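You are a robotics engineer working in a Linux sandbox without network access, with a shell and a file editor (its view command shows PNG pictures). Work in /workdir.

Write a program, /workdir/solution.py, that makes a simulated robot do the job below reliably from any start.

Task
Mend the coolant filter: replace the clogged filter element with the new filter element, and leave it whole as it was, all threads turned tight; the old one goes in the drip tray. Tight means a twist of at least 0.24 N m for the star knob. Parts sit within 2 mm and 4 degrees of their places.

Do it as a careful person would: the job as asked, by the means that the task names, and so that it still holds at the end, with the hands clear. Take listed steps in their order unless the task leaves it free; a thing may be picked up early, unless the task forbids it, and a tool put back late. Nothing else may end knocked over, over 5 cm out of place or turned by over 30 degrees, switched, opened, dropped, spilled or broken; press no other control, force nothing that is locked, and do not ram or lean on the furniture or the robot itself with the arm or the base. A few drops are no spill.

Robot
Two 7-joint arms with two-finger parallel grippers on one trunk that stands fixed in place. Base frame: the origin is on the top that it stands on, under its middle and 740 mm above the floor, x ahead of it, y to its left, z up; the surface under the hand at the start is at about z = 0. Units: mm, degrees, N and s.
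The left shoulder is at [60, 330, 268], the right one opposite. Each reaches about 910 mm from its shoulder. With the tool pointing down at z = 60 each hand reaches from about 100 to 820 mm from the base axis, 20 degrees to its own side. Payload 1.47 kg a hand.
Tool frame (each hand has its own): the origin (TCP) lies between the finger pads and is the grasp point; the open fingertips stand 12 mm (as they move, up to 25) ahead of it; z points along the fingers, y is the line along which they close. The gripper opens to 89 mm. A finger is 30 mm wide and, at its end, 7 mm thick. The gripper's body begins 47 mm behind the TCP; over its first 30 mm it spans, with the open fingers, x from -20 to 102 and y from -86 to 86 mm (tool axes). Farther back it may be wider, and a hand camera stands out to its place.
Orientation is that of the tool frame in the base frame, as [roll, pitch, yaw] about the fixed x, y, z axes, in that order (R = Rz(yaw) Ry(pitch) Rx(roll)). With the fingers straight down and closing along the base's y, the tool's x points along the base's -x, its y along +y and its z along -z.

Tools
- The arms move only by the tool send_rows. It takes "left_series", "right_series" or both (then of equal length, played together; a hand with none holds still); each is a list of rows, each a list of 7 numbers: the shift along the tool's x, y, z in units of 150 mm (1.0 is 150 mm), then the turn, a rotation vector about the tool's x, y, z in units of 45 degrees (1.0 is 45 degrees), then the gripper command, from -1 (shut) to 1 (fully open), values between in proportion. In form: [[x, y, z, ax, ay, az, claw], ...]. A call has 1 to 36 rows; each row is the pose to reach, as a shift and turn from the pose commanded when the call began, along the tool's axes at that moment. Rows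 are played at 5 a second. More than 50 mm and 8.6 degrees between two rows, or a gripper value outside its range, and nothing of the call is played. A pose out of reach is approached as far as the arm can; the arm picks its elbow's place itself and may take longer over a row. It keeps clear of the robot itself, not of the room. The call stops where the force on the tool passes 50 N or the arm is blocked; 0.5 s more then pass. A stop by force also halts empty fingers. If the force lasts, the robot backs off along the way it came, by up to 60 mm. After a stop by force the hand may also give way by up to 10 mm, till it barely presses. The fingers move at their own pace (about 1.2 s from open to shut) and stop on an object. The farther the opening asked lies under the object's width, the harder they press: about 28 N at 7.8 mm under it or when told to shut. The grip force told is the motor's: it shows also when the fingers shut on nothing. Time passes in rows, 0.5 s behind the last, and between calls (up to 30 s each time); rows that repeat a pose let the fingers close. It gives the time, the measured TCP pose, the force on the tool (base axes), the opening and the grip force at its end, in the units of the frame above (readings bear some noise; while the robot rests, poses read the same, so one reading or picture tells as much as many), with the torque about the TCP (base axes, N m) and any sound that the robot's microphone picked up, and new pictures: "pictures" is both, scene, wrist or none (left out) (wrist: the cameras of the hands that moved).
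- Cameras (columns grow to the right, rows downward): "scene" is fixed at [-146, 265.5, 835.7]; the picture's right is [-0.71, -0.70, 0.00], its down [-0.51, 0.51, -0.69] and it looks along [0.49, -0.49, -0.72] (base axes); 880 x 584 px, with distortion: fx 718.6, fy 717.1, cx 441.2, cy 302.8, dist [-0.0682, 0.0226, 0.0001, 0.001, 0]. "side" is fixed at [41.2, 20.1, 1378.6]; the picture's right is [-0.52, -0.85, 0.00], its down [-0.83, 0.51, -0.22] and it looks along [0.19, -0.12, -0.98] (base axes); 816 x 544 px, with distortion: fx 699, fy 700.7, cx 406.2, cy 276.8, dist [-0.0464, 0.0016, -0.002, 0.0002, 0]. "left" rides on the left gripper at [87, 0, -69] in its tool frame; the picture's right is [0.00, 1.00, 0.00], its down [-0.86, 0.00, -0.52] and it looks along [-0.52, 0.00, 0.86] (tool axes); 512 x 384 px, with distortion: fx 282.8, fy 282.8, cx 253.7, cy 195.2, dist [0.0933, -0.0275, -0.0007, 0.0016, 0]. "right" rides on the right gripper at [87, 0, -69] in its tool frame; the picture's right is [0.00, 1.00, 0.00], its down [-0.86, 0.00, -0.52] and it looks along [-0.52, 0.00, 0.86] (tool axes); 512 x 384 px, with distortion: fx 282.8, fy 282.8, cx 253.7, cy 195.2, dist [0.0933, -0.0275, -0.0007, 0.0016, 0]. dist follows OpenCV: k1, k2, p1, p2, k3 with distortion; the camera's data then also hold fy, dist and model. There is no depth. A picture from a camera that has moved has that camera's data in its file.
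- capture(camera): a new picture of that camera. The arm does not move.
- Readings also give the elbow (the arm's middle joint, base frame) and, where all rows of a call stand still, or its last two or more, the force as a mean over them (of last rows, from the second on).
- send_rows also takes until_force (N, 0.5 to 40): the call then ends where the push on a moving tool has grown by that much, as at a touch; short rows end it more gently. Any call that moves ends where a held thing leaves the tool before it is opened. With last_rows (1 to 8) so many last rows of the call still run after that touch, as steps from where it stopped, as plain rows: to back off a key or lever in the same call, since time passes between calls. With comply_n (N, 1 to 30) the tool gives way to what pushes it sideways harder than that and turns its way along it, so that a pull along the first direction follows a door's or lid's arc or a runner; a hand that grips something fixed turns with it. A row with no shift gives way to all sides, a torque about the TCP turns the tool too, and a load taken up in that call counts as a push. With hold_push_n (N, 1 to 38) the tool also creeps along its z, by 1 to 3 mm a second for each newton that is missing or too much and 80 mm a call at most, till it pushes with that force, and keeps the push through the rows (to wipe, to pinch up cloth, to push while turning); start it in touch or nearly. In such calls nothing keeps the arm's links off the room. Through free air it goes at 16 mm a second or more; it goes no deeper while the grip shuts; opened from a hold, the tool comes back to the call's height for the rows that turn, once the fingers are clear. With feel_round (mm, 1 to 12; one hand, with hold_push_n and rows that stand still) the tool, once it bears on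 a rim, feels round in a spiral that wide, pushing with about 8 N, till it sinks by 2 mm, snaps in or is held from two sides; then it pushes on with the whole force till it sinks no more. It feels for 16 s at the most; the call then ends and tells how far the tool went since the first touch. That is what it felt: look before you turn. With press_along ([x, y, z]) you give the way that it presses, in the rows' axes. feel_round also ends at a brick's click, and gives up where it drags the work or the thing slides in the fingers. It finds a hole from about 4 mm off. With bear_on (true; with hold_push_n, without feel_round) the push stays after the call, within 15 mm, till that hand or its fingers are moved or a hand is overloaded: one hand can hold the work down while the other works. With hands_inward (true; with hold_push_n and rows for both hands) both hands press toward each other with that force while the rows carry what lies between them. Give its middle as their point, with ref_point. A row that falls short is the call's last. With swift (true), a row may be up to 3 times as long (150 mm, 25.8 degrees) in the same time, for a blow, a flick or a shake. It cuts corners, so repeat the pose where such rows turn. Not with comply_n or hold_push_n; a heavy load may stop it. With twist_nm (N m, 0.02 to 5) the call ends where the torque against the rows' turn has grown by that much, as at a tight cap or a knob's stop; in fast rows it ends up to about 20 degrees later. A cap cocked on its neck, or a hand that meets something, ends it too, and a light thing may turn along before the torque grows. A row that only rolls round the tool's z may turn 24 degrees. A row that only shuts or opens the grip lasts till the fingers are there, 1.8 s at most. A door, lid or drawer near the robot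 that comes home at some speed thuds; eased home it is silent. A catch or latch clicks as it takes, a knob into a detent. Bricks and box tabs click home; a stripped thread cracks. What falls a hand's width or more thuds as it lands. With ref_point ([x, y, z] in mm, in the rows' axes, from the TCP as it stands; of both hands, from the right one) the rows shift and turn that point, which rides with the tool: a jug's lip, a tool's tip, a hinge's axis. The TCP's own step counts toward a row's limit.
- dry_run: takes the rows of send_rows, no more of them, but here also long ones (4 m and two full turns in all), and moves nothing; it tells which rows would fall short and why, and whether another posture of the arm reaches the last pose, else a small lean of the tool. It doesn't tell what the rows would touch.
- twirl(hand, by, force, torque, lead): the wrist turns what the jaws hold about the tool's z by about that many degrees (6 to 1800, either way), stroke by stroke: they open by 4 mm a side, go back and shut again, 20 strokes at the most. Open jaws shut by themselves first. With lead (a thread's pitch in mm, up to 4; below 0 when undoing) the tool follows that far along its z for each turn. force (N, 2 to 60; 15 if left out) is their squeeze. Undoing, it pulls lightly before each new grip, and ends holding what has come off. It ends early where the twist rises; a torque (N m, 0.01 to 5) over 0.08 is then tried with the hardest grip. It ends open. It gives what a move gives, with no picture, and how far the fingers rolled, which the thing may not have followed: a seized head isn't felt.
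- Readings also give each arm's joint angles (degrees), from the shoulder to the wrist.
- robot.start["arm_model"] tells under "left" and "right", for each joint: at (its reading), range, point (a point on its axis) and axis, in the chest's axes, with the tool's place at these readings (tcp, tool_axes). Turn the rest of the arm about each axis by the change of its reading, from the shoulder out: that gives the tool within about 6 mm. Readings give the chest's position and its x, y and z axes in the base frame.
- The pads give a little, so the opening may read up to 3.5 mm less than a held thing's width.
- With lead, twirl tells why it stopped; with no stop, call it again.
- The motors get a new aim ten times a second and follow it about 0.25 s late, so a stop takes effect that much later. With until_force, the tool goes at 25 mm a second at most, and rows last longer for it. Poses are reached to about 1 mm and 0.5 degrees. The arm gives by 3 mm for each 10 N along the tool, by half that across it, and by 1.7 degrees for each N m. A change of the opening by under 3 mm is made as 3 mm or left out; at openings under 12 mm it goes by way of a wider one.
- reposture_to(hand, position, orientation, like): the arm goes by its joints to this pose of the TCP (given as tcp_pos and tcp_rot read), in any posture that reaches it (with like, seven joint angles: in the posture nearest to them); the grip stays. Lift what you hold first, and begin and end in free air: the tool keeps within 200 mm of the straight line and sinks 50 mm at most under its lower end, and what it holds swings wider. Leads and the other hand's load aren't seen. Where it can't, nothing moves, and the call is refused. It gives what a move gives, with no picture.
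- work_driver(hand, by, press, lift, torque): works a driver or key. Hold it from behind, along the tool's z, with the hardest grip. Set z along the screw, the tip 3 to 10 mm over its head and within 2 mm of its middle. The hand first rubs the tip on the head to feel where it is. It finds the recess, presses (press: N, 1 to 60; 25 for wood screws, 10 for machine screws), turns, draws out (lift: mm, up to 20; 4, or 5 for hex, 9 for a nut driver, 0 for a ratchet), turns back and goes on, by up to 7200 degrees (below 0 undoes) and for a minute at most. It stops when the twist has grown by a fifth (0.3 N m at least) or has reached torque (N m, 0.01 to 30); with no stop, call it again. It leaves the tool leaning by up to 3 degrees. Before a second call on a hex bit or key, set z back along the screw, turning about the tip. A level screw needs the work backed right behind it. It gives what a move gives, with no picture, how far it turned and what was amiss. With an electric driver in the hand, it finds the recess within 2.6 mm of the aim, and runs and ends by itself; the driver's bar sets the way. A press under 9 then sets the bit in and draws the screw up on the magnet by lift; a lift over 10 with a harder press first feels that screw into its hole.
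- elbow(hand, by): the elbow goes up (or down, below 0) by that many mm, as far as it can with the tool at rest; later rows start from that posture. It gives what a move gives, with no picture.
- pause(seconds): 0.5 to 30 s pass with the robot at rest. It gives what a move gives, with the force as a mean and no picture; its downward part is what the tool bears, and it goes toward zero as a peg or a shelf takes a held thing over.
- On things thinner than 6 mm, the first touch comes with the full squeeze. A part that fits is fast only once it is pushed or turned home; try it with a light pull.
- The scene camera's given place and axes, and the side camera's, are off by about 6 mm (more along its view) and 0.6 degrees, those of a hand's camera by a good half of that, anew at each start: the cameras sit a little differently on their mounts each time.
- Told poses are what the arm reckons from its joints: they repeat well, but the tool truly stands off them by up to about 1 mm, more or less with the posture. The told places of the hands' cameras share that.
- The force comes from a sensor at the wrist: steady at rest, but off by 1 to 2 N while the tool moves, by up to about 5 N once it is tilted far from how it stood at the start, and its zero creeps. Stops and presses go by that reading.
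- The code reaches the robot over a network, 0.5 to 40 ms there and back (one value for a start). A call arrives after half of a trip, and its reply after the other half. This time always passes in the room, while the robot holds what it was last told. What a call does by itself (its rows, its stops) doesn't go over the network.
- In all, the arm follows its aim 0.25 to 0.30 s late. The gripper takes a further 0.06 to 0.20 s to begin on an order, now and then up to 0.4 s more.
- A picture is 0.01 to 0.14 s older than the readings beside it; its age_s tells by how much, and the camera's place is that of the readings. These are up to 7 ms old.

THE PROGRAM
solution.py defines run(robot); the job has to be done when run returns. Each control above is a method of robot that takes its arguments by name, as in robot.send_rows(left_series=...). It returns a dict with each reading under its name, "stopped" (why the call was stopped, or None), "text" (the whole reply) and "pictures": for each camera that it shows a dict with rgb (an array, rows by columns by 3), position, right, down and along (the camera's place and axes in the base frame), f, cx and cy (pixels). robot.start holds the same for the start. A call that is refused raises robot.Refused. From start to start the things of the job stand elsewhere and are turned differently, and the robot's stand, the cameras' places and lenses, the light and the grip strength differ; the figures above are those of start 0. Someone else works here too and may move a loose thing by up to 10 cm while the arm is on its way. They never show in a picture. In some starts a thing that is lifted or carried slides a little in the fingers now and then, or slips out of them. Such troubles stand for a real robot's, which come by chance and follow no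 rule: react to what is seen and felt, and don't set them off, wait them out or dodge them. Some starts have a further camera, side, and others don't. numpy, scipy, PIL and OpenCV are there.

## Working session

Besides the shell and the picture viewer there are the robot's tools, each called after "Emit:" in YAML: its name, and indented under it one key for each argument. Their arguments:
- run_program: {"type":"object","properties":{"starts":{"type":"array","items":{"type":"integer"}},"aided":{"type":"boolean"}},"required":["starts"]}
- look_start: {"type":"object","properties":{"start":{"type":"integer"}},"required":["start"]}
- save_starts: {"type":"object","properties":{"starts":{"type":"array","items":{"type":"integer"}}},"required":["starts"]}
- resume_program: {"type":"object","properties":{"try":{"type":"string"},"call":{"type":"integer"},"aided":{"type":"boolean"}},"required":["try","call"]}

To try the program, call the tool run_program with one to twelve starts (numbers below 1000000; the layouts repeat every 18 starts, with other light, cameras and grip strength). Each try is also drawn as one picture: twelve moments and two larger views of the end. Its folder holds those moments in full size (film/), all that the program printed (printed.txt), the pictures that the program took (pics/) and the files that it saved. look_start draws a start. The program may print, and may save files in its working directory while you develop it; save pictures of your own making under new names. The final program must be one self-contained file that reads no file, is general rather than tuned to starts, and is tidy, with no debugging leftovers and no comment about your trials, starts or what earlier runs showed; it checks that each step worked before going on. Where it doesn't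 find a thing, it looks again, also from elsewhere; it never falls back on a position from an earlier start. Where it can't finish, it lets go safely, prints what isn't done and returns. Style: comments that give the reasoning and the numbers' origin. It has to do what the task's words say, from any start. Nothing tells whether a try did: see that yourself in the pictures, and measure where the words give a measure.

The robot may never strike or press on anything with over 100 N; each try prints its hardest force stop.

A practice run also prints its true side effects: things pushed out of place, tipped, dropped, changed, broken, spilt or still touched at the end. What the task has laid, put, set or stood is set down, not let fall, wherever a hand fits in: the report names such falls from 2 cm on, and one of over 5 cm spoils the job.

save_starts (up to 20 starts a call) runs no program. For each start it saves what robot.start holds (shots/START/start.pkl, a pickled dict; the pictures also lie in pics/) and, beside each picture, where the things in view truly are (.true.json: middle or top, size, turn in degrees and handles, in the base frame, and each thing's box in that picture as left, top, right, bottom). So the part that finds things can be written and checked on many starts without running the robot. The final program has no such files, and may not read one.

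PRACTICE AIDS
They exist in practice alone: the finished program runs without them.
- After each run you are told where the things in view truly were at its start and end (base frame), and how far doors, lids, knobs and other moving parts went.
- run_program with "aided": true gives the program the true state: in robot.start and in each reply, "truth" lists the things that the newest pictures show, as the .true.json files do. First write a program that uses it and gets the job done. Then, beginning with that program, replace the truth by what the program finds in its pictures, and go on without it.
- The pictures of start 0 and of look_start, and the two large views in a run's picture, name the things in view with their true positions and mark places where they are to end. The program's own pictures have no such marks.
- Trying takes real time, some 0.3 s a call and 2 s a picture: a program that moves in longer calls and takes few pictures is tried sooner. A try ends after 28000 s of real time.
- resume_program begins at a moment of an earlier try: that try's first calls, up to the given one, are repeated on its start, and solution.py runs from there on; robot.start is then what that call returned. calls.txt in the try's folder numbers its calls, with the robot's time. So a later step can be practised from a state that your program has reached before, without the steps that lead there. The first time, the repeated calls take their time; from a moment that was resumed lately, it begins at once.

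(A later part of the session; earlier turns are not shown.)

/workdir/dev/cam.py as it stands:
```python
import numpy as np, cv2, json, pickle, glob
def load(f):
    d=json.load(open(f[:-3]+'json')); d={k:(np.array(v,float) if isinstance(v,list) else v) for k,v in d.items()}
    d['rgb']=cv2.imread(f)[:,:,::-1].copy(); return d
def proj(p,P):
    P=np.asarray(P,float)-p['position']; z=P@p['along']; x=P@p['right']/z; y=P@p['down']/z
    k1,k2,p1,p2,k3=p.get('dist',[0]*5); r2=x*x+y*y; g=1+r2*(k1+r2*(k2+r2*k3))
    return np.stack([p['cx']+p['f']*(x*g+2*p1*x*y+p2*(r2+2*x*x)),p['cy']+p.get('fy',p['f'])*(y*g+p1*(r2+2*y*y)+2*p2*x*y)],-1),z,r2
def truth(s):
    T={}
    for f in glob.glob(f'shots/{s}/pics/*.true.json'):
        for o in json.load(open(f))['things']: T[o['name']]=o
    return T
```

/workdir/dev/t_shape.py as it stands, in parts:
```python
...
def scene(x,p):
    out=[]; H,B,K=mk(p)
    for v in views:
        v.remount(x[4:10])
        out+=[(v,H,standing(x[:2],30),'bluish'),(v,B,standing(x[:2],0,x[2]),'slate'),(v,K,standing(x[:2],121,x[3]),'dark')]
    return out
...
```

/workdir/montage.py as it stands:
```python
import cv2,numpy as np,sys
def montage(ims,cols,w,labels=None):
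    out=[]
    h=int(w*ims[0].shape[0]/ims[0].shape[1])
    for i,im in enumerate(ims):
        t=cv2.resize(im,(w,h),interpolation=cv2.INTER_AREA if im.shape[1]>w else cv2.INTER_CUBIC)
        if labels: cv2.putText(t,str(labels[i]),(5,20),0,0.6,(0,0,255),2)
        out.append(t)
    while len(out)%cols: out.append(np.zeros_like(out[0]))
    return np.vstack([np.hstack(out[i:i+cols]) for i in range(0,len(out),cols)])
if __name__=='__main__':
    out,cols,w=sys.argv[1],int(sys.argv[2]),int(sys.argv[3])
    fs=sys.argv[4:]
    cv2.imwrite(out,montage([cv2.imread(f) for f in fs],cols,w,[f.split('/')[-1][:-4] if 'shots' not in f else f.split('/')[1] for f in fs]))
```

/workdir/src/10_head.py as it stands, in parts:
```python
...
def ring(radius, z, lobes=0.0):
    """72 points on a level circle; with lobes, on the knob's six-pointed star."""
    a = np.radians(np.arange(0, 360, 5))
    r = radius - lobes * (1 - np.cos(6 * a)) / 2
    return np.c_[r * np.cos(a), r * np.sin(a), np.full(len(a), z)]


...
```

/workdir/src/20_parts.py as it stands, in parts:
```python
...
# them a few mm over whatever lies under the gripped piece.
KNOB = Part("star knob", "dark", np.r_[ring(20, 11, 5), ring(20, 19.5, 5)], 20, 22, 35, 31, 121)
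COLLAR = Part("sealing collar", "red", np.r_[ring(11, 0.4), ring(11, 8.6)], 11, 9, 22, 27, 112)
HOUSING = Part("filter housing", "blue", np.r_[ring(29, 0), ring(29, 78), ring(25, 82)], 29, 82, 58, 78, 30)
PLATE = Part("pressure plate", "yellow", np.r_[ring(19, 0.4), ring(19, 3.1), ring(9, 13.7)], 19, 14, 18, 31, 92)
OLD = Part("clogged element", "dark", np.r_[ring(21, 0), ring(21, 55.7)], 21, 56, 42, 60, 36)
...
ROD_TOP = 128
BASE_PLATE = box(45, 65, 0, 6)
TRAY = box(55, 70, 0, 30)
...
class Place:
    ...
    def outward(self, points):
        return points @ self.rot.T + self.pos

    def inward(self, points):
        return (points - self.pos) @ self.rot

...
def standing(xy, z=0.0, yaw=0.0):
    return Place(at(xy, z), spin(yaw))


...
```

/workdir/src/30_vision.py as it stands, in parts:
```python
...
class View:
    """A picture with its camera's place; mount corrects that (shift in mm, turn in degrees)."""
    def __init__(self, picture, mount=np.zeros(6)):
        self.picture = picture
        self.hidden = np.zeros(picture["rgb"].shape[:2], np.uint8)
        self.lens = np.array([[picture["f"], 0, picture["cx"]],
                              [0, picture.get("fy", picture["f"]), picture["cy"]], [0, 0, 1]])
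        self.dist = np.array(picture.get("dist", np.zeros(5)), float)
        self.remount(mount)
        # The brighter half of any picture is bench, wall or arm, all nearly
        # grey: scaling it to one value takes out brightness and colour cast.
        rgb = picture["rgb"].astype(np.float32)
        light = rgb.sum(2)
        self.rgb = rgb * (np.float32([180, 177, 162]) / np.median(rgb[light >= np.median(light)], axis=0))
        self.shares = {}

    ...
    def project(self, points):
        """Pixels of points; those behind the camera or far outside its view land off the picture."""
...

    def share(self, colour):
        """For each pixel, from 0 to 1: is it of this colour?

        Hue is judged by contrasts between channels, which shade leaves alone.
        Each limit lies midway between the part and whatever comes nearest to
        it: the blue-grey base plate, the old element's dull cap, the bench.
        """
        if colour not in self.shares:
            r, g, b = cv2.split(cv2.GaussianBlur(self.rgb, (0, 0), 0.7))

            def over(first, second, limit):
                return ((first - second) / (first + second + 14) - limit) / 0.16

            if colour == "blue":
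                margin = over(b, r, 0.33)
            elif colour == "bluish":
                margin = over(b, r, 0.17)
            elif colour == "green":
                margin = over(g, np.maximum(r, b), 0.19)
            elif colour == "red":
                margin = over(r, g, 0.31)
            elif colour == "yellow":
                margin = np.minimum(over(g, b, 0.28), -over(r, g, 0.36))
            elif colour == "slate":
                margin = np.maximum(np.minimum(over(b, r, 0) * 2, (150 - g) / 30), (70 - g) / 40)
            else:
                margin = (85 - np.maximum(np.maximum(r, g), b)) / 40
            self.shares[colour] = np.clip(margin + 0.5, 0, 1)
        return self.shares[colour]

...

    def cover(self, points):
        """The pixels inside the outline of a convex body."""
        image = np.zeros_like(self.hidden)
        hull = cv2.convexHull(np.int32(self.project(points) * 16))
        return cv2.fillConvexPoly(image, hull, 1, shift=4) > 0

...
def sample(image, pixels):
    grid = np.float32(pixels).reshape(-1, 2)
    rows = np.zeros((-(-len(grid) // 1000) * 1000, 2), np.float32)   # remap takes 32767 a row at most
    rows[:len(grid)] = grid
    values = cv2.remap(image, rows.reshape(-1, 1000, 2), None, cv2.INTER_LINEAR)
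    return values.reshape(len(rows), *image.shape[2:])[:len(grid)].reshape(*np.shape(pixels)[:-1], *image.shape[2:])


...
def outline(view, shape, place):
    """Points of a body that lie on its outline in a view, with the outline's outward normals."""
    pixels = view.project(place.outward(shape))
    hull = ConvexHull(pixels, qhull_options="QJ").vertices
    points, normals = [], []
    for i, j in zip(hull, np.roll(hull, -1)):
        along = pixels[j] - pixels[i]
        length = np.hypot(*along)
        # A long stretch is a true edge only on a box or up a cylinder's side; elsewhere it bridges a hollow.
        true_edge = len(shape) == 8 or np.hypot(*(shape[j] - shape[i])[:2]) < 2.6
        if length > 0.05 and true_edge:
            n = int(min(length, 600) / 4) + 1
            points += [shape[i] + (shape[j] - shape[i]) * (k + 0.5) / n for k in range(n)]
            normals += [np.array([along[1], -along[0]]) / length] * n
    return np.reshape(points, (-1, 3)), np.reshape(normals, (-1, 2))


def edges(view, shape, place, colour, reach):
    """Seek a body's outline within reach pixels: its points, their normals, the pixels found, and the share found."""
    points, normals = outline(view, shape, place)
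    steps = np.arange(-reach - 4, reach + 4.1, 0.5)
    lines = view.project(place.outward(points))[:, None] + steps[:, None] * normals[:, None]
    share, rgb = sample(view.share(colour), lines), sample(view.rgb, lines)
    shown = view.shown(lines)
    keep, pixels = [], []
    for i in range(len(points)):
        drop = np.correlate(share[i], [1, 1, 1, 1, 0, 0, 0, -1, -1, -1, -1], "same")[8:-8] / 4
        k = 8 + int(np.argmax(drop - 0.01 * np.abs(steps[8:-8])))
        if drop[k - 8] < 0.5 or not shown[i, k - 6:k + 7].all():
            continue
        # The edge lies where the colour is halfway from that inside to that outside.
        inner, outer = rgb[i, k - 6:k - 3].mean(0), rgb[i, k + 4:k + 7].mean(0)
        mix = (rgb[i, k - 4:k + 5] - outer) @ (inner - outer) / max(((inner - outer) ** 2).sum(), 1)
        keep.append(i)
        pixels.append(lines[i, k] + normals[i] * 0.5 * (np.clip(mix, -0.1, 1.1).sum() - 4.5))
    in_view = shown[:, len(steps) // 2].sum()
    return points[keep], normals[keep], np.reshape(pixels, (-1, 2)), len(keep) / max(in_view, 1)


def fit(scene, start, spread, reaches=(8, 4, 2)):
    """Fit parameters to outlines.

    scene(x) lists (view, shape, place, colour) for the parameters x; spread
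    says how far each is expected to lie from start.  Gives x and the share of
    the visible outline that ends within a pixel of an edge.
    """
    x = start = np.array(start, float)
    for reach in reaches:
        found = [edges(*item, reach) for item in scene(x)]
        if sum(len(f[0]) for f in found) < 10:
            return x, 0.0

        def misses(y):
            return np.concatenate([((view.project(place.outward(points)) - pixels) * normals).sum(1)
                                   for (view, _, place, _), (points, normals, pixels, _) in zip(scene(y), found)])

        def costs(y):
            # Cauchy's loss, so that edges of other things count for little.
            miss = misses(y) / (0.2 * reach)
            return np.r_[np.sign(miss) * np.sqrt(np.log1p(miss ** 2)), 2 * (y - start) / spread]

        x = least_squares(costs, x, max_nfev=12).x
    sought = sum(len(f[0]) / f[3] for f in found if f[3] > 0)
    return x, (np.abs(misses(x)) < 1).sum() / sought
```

View /workdir/v/a.png

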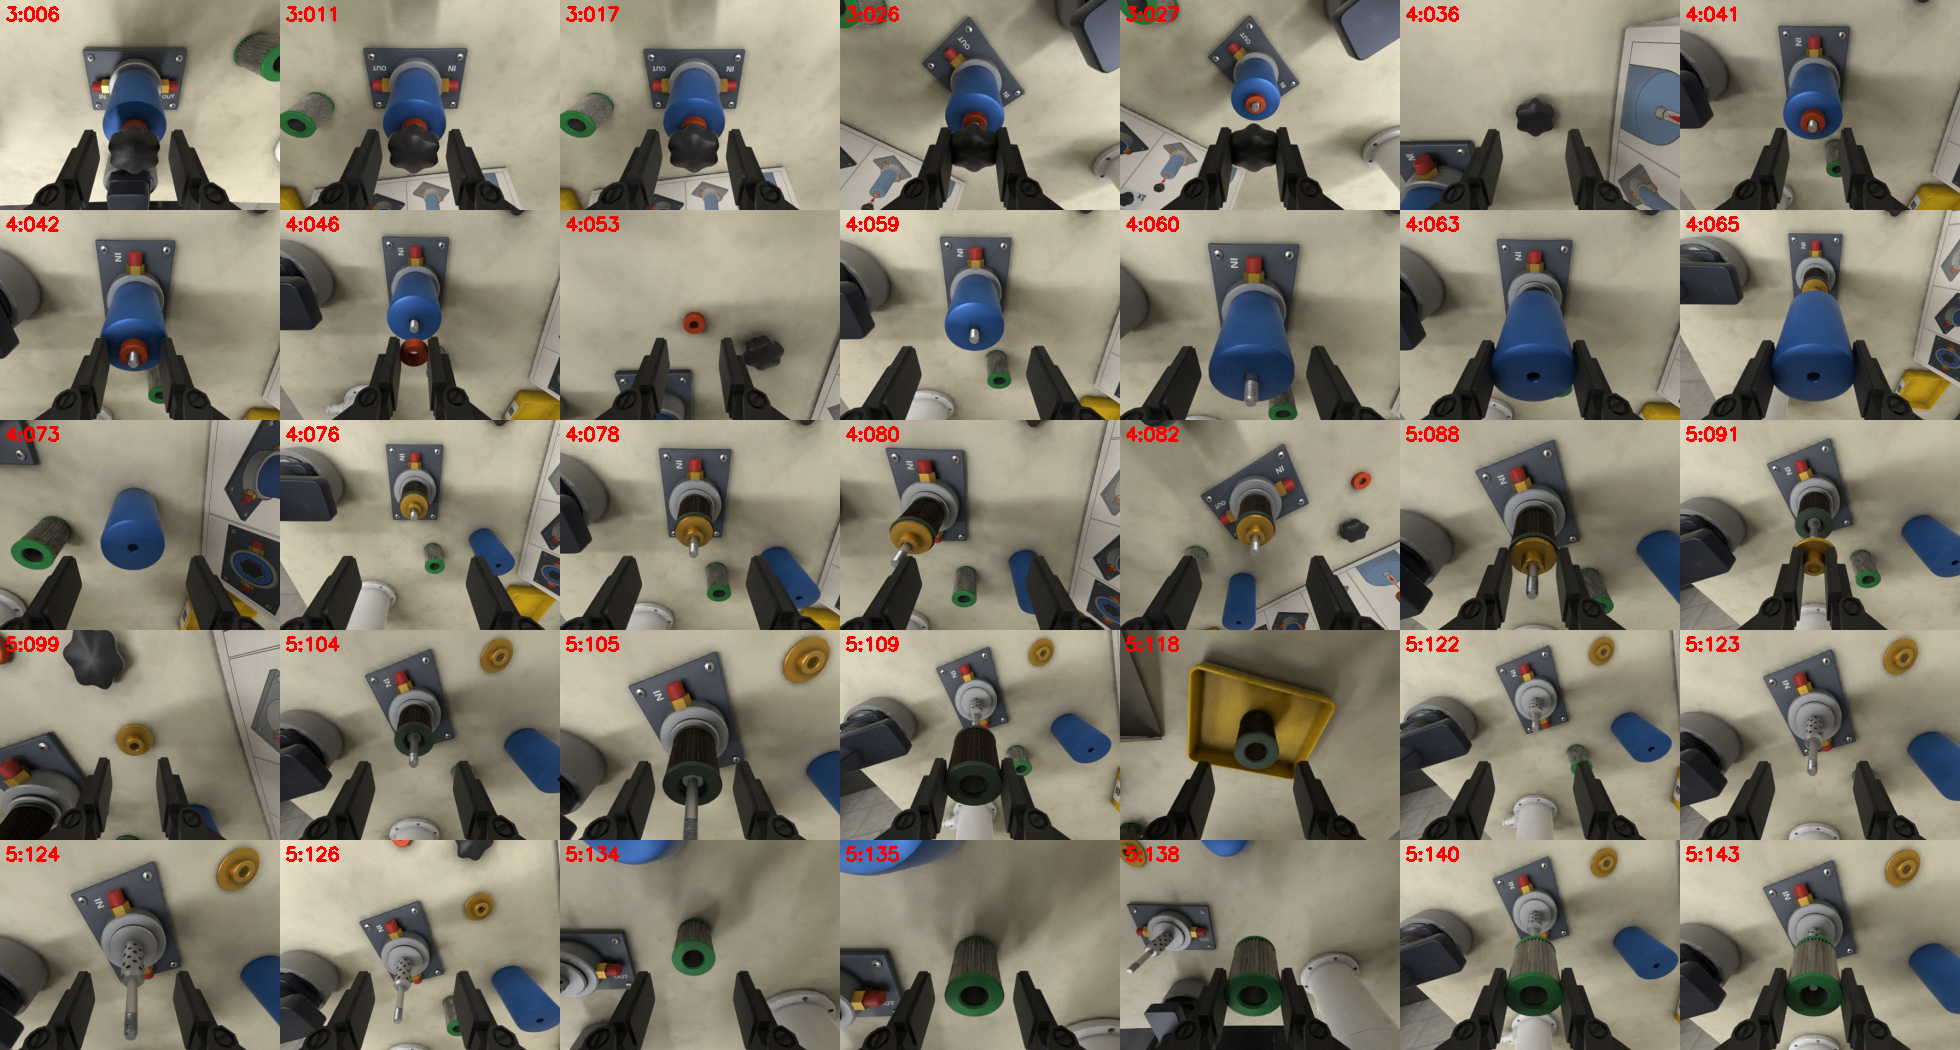

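```bash
cd /workdir; cat > dev/ov.py <<'EOF'
import cv2,numpy as np
def overlay(g,v,items,size=380,reach=3):
    ps=np.concatenate([v.project(pl.outward(sh)) for sh,pl,c in items]); c0=(ps.min(0)+ps.max(0))/2; half=max((ps.max(0)-ps.min(0)).max()/2*1.25,20)
    k=size/2/half; M=np.float32([[k,0,size/2-k*c0[0]],[0,k,size/2-k*c0[1]]])
    im=cv2.warpAffine(v.picture['rgb'][:,:,::-1].copy(),M,(size,size),flags=cv2.INTER_CUBIC)
    hid=cv2.warpAffine(v.hidden*255,M,(size,size),flags=cv2.INTER_NEAREST)
    cs,_=cv2.findContours(hid,cv2.RETR_LIST,cv2.CHAIN_APPROX_NONE); cv2.drawContours(im,cs,-1,(255,128,0),1)
    for sh,pl,c in items:
        pts,nr,px,_=g['edges'](v,sh,pl,c,reach)
        for a in v.project(pl.outward(g['outline'](v,sh,pl)[0])): cv2.circle(im,tuple(np.int32((M@[*a,1])*8)),10,(255,0,255),-1,cv2.LINE_AA,3)
        for a in px: cv2.circle(im,tuple(np.int32((M@[*a,1])*8)),8,(0,255,0),-1,cv2.LINE_AA,3)
    return im
EOF
cat > dev/t_shape2.py <<'EOF'
import sys,time,pickle,glob; sys.path.insert(0,'dev')
exec(''.join(open(f).read() for f in sorted(glob.glob('src/[1-3]*.py'))))
from cam import load
from montage import montage
from ov import overlay
np.set_printoptions(precision=2,suppress=True,linewidth=190)
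m=np.array([3.35,-1.77,-0.23,-0.26,0.41,0.14])
K=np.r_[ring(20,12,4),ring(20,19,4)]; C=np.r_[ring(11,0),ring(11,9)]; H=np.r_[ring(29,0),ring(29,80.5),ring(27.5,82)]; P=np.r_[ring(19,0),ring(19,3),ring(9,14)]; O=np.r_[ring(21,0),ring(21,56)]; N=np.r_[ring(21,53),ring(21,56)]
L=[('3',6,K,'dark',180,-10,121,0),('3',11,K,'dark',180,-10,121,0),('4',36,K,'dark',301,100,0,90),('5',99,K,'dark',301,100,0,90),('4',41,C,'red',180,-10,112,0),('4',42,C,'red',180,-10,112,0),('4',53,C,'red',231,130,0,0),('4',59,H,'bluish',180,-10,30,0),('4',60,H,'bluish',180,-10,30,0),('4',73,H,'bluish',330,-131,0,0),
('4',78,P,'yellow',180,-10,92,0),('5',88,P,'yellow',180,-10,92,0),('5',99,P,'yellow',301,20,0,0),('5',124,P,'yellow',301,20,0,0),('5',105,O,'dark',180,-10,36,0),('5',118,O,'dark',481,-353,4,0),('5',134,N,'green',221,-162,0,0),('5',135,N,'green',221,-162,0,0),('5',135,O,'green',221,-162,0,0),('4',73,O,'green',221,-162,0,0)]
ims=[]
for r,n,sh,c,X,Y,Z,yaw in L:
    v=View(load(f'runs/00{r}_start0/pics/{n:03d}_right.png'),m)
    x,q=fit(lambda x:[(v,sh,standing(x[:2],Z,x[2]),c)],[X,Y,yaw],np.array([5,5,10 if sh is K else 0.01]))
    x2,q2=fit(lambda x:[(v,sh,standing(x[:2],x[3],x[2]),c)],[X,Y,yaw,Z],np.array([5,5,10 if sh is K else 0.01,10]))
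    print(r,n,c,x-[X,Y,yaw],round(q,2),x2-[X,Y,yaw,Z],round(q2,2))
    ims.append(overlay(globals(),v,[(sh,standing(x[:2],Z,x[2]),c)]))
cv2.imwrite('v/a.png',montage(ims,5,380))
EOF
python3 dev/t_shape2.py
```

```text
3 6 dark [1.03 0.44 0.16] 0.45 [ 1.61  0.53 -0.96  2.23] 0.67
3 11 dark [ 0.58  0.77 -1.53] 0.36 [-2.62  1.35 -2.99  4.72] 0.33
4 36 dark [ 0.99 -0.88  1.3 ] 0.62 [ 1.21  0.69 -1.1   1.86] 0.69
5 99 dark [0.62 1.29 0.1 ] 0.64 [1.2  1.34 0.99 1.4 ] 0.77
4 41 red [ 0.92 -0.4  -0.  ] 0.85 [ 0.86 -1.62 -0.   -1.93] 0.86
4 42 red [ 0.99 -0.66 -0.  ] 0.68 [ 0.97 -2.36  0.   -2.08] 0.84
4 53 red [ 0.23  0.39 -0.  ] 0.99 [ 0.2  -1.26  0.   -2.61] 1.0
4 59 bluish [ 0.69  0.23 -0.  ] 0.95 [ 0.7   0.35 -0.    0.16] 0.98
4 60 bluish [ 0.8   0.14 -0.  ] 0.6 [ 0.9   0.53 -0.    0.75] 0.85
4 73 bluish [ 1.83  1.05 -0.  ] 0.81 [ 1.78  0.14 -0.   -0.9 ] 0.85
4 78 yellow [ 0.78 -0.26  0.  ] 0.89 [ 0.79 -0.46  0.   -0.34] 0.88
5 88 yellow [ 0.87 -0.61  0.  ] 0.71 [ 1.04  0.02 -0.    0.92] 0.72
5 99 yellow [0.46 0.06 0.  ] 1.0 [0.58 0.35 0.   0.47] 0.99
5 124 yellow [1.73 0.31 0.  ] 0.95 [ 1.78  0.29  0.   -0.1 ] 0.95
5 105 dark [ 1.17 -0.29  0.  ] 0.69 [1.39 0.15 0.   0.35] 0.71
5 118 dark [1.54 0.63 0.  ] 0.37 [0.92 0.96 0.   3.55] 0.38
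5 134 green [1.14 0.12 0.  ] 0.91 [1.45 0.12 0.   0.42] 0.93
5 135 green [0.45 0.13 0.  ] 0.88 [1.5  0.2  0.   0.87] 0.89
5 135 green [0.26 0.19 0.  ] 0.52 [1.17 0.14 0.   0.64] 0.57
4 73 green [0.34 0.12 0.  ] 0.56 [-0.25 -0.45  0.   -0.62] 0.56
```

View /workdir/v/a.png

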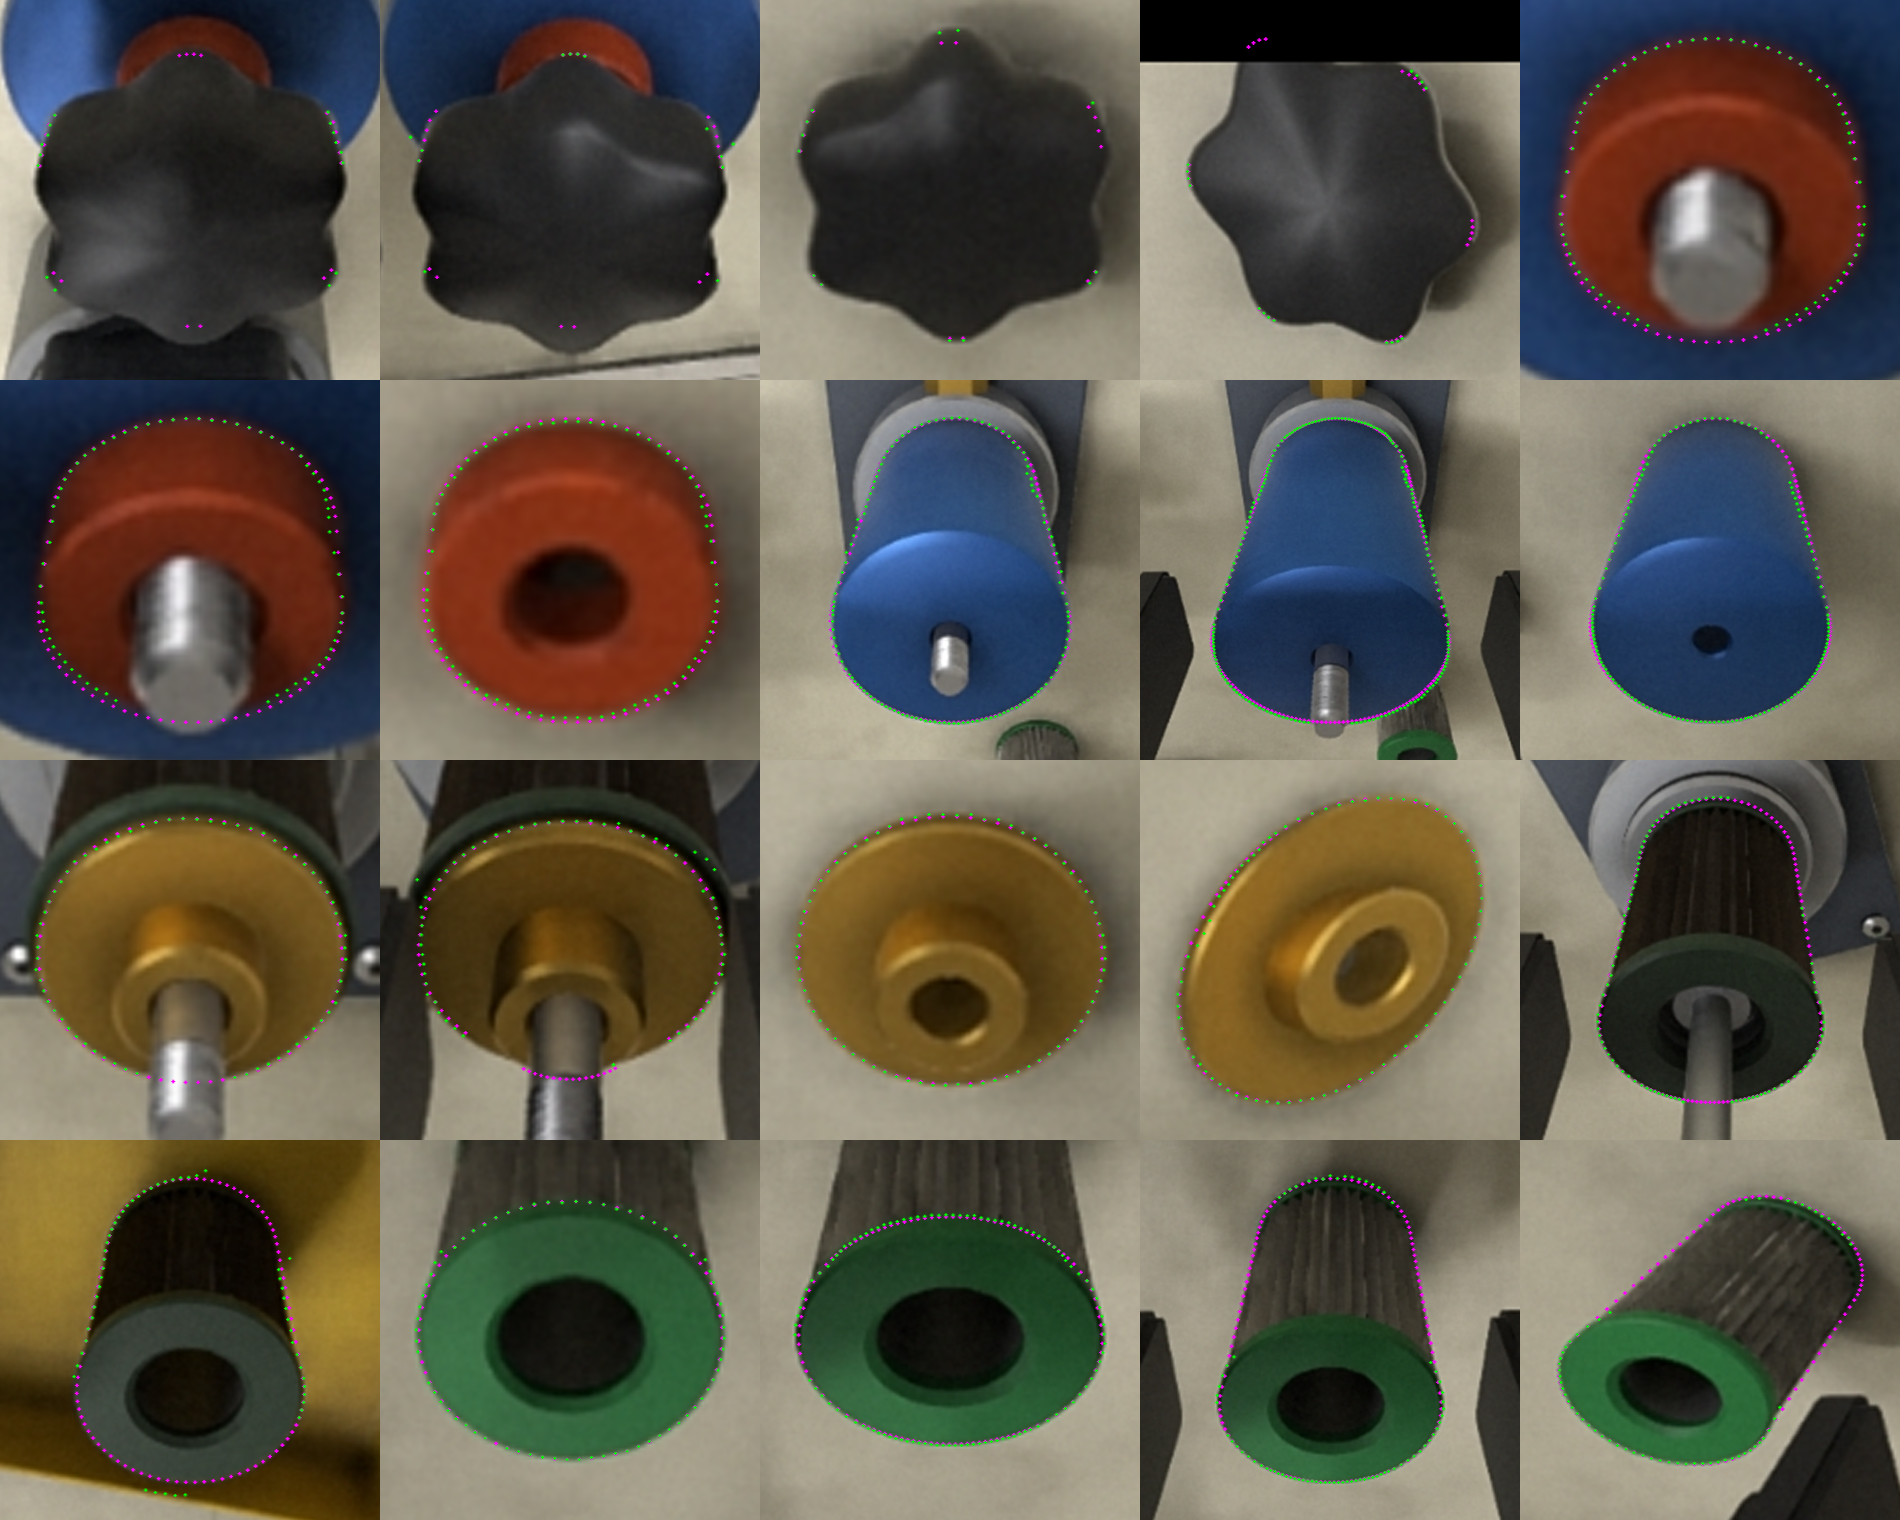

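```bash
cd /workdir; python3 - <<'EOF'
s=open('/workdir/src/30_vision.py').read()
s=s.replace('''    pixels = view.project(place.outward(shape))
    hull = ConvexHull''','''    if shape is KNOB.shape:
        # The star is not convex: flanks that face the camera show their lower edge, the others their upper one.
        lower, upper = np.split(shape, 2)
        outward = np.cross(np.roll(lower, -1, 0) - np.roll(lower, 1, 0), [0, 0, 0.1])
        facing = ((place.inward(view.camera.pos) - lower) * outward).sum(1) > 0
        points = np.where(facing[:, None], lower, upper)
        here, ahead, out = (view.project(place.outward(points + d)) for d in (0, np.cross([0, 0, 1], outward), outward))
        normals = (ahead - here)[:, ::-1] * [1, -1]
        normals *= np.sign((normals * (out - here)).sum(1, keepdims=True))
        return points, normals / (np.linalg.norm(normals, axis=1, keepdims=True) + 1e-9)
    pixels = view.project(place.outward(shape))
    hull = ConvexHull''')
open('/workdir/src/30_vision.py','w').write(s)
EOF
cat > dev/t_shape3.py <<'EOF'
import sys,time,pickle,glob; sys.path.insert(0,'dev')
exec(''.join(open(f).read() for f in sorted(glob.glob('src/[1-3]*.py'))))
from cam import load
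from montage import montage
from ov import overlay
np.set_printoptions(precision=2,suppress=True,linewidth=190)
m=np.array([3.35,-1.77,-0.23,-0.26,0.41,0.14])
L=[('2',4,180,-10,121,0),('2',6,180,-10,121,0),('2',8,180,-10,121,0),('2',10,180,-10,121,0),('3',6,180,-10,121,0),('3',11,180,-10,121,0),('4',36,301,100,0,90),('5',99,301,100,0,90),('4',53,301,100,0,90),('4',82,301,100,0,90)]
V=[View(load(f'runs/00{r}_start0/pics/{n:03d}_right.png'),m) for r,n,*_ in L]
a=np.radians(np.arange(0,360,5))
def mk(p):
    r=p[0]-p[1]*(1-np.cos(6*a))/2+p[4]*(np.cos(12*a)-1)/2
    return np.r_[np.c_[r*np.cos(a),r*np.sin(a),0*a+p[2]],np.c_[r*np.cos(a),r*np.sin(a),0*a+p[3]]]
p=np.array([20,4,11,21.5,0])
X=np.array([[l[2],l[3],l[5]] for l in L],float)
for it in range(3):
    KNOB.shape[:]=mk(p)
    for i,v in enumerate(V): X[i],q=fit(lambda x:[(v,KNOB.shape,standing(x[:2],L[i][4],x[2]),'dark')],X[i],np.array([5,5,10]))
    E=[]
    for i,v in enumerate(V):
        pl=standing(X[i,:2],L[i][4],X[i,2]); pts,nr,px,_=edges(v,KNOB.shape,pl,'dark',3)
        E.append(([np.argmin(np.linalg.norm(KNOB.shape-pp,axis=1)) for pp in pts],nr,px))
    def res(y):
        sh=mk(y[:5]); Y=y[5:].reshape(-1,3)
        r=np.concatenate([((v.project(standing(Y[i,:2],L[i][4],Y[i,2]).outward(sh[E[i][0]]))-E[i][2])*E[i][1]).sum(1) for i,v in enumerate(V)])/.5
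        return np.sign(r)*np.sqrt(np.log1p(r*r))
    y=least_squares(res,np.r_[p,X.ravel()]).x; p=y[:5]; print(p)
print((y[5:].reshape(-1,3)-[[l[2],l[3],l[5]] for l in L]).T)
ims=[overlay(globals(),v,[(KNOB.shape,standing(X[i,:2],L[i][4],X[i,2]),'dark')]) for i,v in enumerate(V)]
cv2.imwrite('v/a.png',montage(ims,5,380))
EOF
python3 dev/t_shape3.py
```

```text
[19.42  3.34 12.69 22.74  0.03]
[19.42  3.33 12.81 22.8   0.03]
[19.42  3.33 12.81 22.8   0.03]
[[ 1.48  1.77  2.14  1.15  3.01  1.12  1.28  1.75  0.66 -0.49]
 [-0.56 -1.4   1.05  2.06  0.46  0.85  1.72  1.37  1.71  0.13]
 [-0.36 -0.02 -0.16  0.05 -0.36 -0.17  0.    0.37  0.71  0.16]]
```

View /workdir/v/a.png

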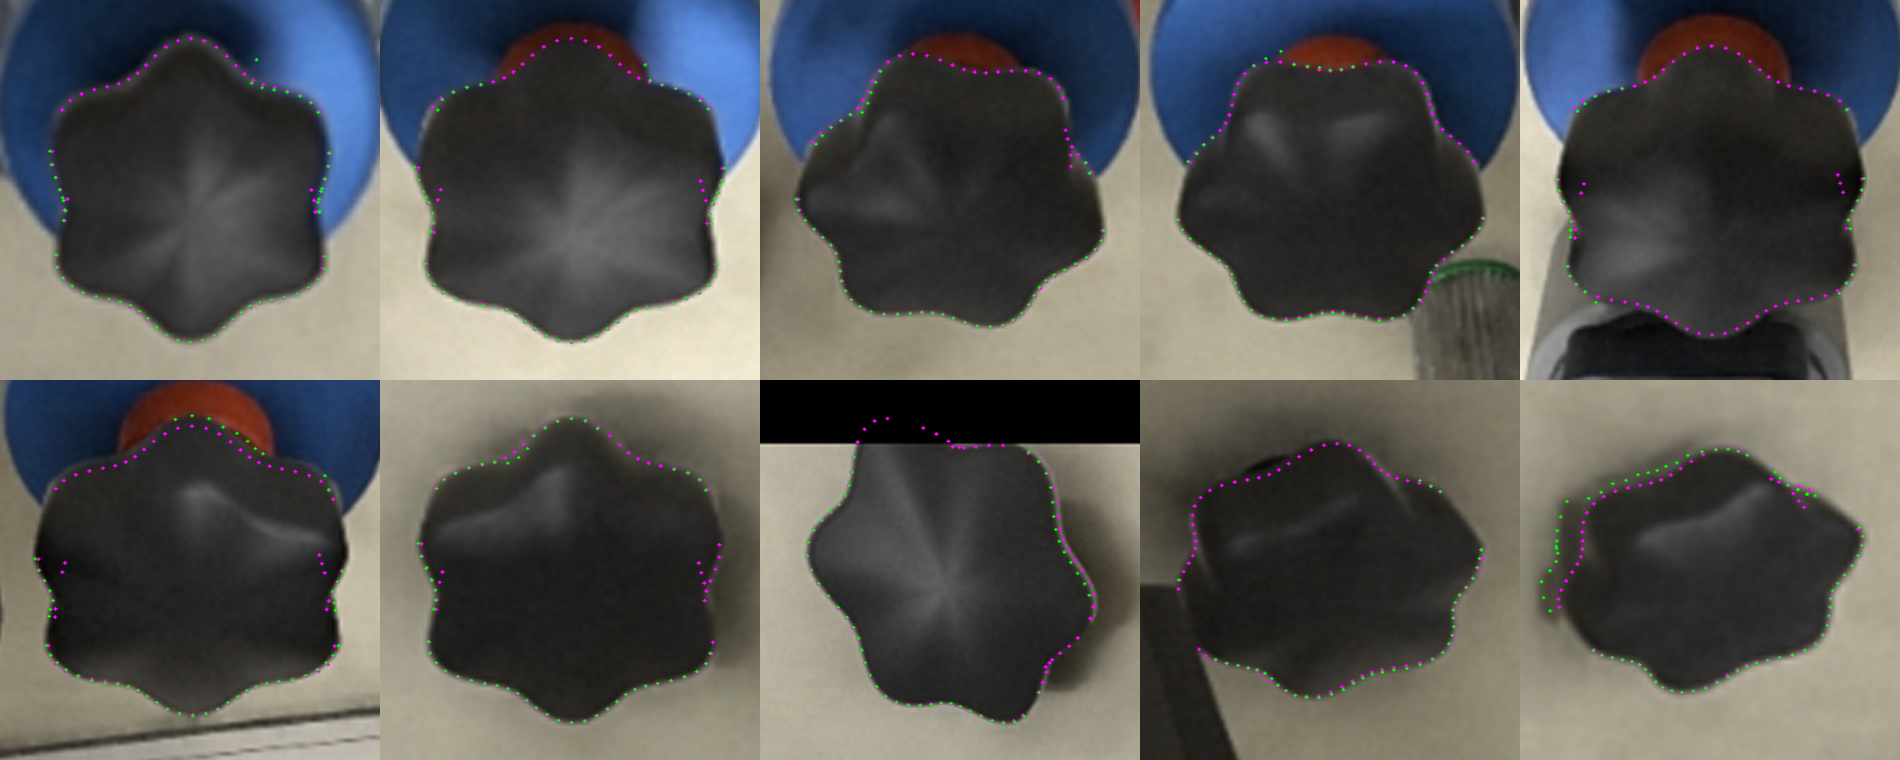

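```bash
cd /workdir; python3 - <<'EOF'
s=open('/workdir/src/30_vision.py').read()
a=s.index('    def share(self, colour):'); b=s.index('    def cover(self, points):')
s=s[:a]+'''    def tint(self, colour):
        """For each pixel: by how much it passes the limit for this colour.

        Hue is judged by contrasts between channels, which shade leaves alone.
        Each limit lies midway between the part and whatever comes nearest to
        it: the blue-grey base plate, the old element's dull cap, the bench.
        """
        if colour not in self.tints:
            r, g, b = cv2.split(cv2.GaussianBlur(self.rgb, (0, 0), 0.7))

            def over(first, second):
                return (first - second) / (first + second + 14)

            dark = over(85, np.maximum(np.maximum(r, g), b))
            self.tints = {"blue": over(b, r) - 0.3, "green": over(g, np.maximum(r, b)) - 0.19,
                          "red": over(r, g) - 0.31, "yellow": np.minimum(over(g, b) - 0.28, 0.36 - over(r, g)),
                          "dark": dark, "slate": dark + over(b, r) + 0.08}
        return self.tints[colour]

    def mask(self, colour):
        return (self.tint(colour) > 0) & (self.hidden == 0)

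'''+s[b:]
s=s.replace("self.shares = {}","self.tints = {}")
a=s.index('    share, rgb = sample(view.share(colour)'); b=s.index('        # The edge lies where')
s=s[:a]+'''    tint, rgb = np.clip(sample(view.tint(colour), lines), -0.4, 0.3), sample(view.rgb, lines)
    shown = view.shown(lines)
    keep, pixels = [], []
    for i in range(len(points)):
        # The steepest fall of the tint, from a value near the limit or over it.
        drop = (tint[i, 5:-11] - tint[i, 11:-5]) * (tint[i, 4:-12] > -0.15)
        k = 8 + int(np.argmax(drop * (1 - 0.3 * np.abs(steps[8:-8]) / reach)))
        if drop[k - 8] < 0.09 or not shown[i, k - 6:k + 7].all():
            continue
'''+s[b:]
s=s.replace('''    points, normals = outline(view, shape, place)
    steps''','''    points, normals = outline(view, shape, place)
    if len(points) == 0:
        return points, normals, normals, 0
    steps''')
s=s.replace('''    in_view = shown[:, len(steps) // 2].sum()
    return points[keep], normals[keep], np.reshape(pixels, (-1, 2)), len(keep) / max(in_view, 1)''','''    return points[keep], normals[keep], np.reshape(pixels, (-1, 2)), shown[:, len(steps) // 2].sum()''')
s=s.replace('''    sought = sum(len(f[0]) / f[3] for f in found if f[3] > 0)
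    return x, (np.abs(misses(x)) < 1).sum() / sought''','''    return x, (np.abs(misses(x)) < 1).sum() / max(sum(f[3] for f in found), 20)''')
s=s.replace('''its points, their normals, the pixels found, and the share found."""''','''the points found, their normals and pixels, and how many were sought."""''')
open('/workdir/src/30_vision.py','w').write(s)
s=open('/workdir/src/20_parts.py').read()
s=s.replace("np.r_[ring(20, 11, 5), ring(20, 19.5, 5)]","np.r_[ring(19.7, 12, 3.4), ring(19.7, 21.8, 3.4)]")
s=s.replace("np.r_[ring(11, 0.4), ring(11, 8.6)]","np.r_[ring(10.9, 0.4), ring(10.9, 8.3)]")
s=s.replace("np.r_[ring(29, 0), ring(29, 78), ring(25, 82)]","np.r_[ring(28.8, 0), ring(28.8, 81.3)]")
s=s.replace("np.r_[ring(19, 0.4), ring(19, 3.1), ring(9, 13.7)]","np.r_[ring(19, 0.2), ring(19, 2.9), ring(9, 13.7)]")
s=s.replace("BASE_PLATE = box(45, 65, 0, 6)","BASE_PLATE = box(46, 68, 0, 6)")
open('/workdir/src/20_parts.py','w').write(s)
EOF
sed -i "s/'bluish'/'blue'/g" dev/t_shape*.py
sed -i "s/^K=np.r_.*/K,C,H,P,O,N=[p.shape for p in (KNOB,COLLAR,HOUSING,PLATE,OLD,NEW)]/" dev/t_shape2.py
sed -i "s/,(v,K,standing(x\[:2\],121,x\[3\]),'dark')\]/]/" dev/t_shape.py; python3 dev/t_shape.py;  python3 dev/t_shape2.py
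```

```text
[180.99  -9.14   0.15 -90.     3.62  -8.45   8.96  -1.29   0.35   0.07] 0.45793581960104074
[181.09  -9.91   0.02 -90.     3.33  -2.08  -0.17  -0.26   0.43   0.2   28.89  79.24  46.6   68.45   6.27  20.    11.    18.     4.  ]
[181.1   -9.9    0.   -90.     3.26  -2.05   0.16  -0.26   0.44   0.17] 0.6601423487544484
[(63, 0.21, 0.28), (90, -0.19, 0.25), (72, -0.03, 0.31), (102, -0.21, 0.35), (72, 0.31, 0.45), (113, -0.18, 0.29), (71, 0.17, 0.3), (105, -0.03, 0.35), (71, -0.4, 0.43), (109, 0.11, 0.23)]
3 6 dark [ 2.16  0.47 -0.39] 0.58 [ 2.33  0.46 -0.35  0.19] 0.58
3 11 dark [2.2  0.81 0.03] 0.57 [-1.23  1.03 -0.54  2.42] 0.68
4 36 dark [1.21 1.03 0.46] 0.81 [ 1.17  0.17  0.51 -1.1 ] 0.85
5 99 dark [1.64 1.35 0.28] 0.6 [ 0.86  1.39 -0.06 -1.71] 0.72
4 41 red [ 0.86  0.01 -0.  ] 0.85 [ 1.11  2.17 -0.    3.13] 0.95
4 42 red [ 1.01 -0.08  0.  ] 0.69 [1.15 1.74 0.   2.24] 0.89
4 53 red [0.3  0.42 0.  ] 1.0 [0.36 1.79 0.   2.14] 1.0
4 59 blue [0.74 0.72 0.  ] 0.92 [ 0.72  0.65  0.   -0.09] 0.9
4 60 blue [1.04 0.43 0.  ] 0.63 [1.06 0.78 0.   0.68] 0.82
4 73 blue [1.94 1.62 0.  ] 0.92 [ 1.87  1.13  0.   -0.6 ] 0.97
4 78 yellow [ 0.81 -0.23  0.  ] 0.85 [ 0.82 -0.13  0.    0.14] 0.85
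5 88 yellow [ 0.93 -0.46  0.  ] 0.76 [ 1.19  0.43 -0.    1.34] 0.74
5 99 yellow [0.43 0.25 0.  ] 0.95 [ 1.12  1.79 -0.    2.54] 1.0
5 124 yellow [1.77 0.36 0.  ] 0.95 [ 0.56  1.   -0.    2.07] 0.98
5 105 dark [ 1.01 -0.73  0.  ] 0.66 [1.5  0.34 0.   0.79] 0.8
5 118 dark [1.51 0.59 0.  ] 0.47 [2.43 1.15 0.   5.76] 0.37
5 134 green [0.88 0.18 0.  ] 0.95 [1.46 0.14 0.   0.76] 0.97
5 135 green [0.3  0.43 0.  ] 0.86 [1.38 0.21 0.   1.1 ] 0.97
5 135 green [-0.21  0.25  0.  ] 0.48 [ 1.59  0.14 -0.    1.23] 0.72
4 73 green [ 0.18 -0.05  0.  ] 0.74 [0.54 0.28 0.   0.43] 0.75
```

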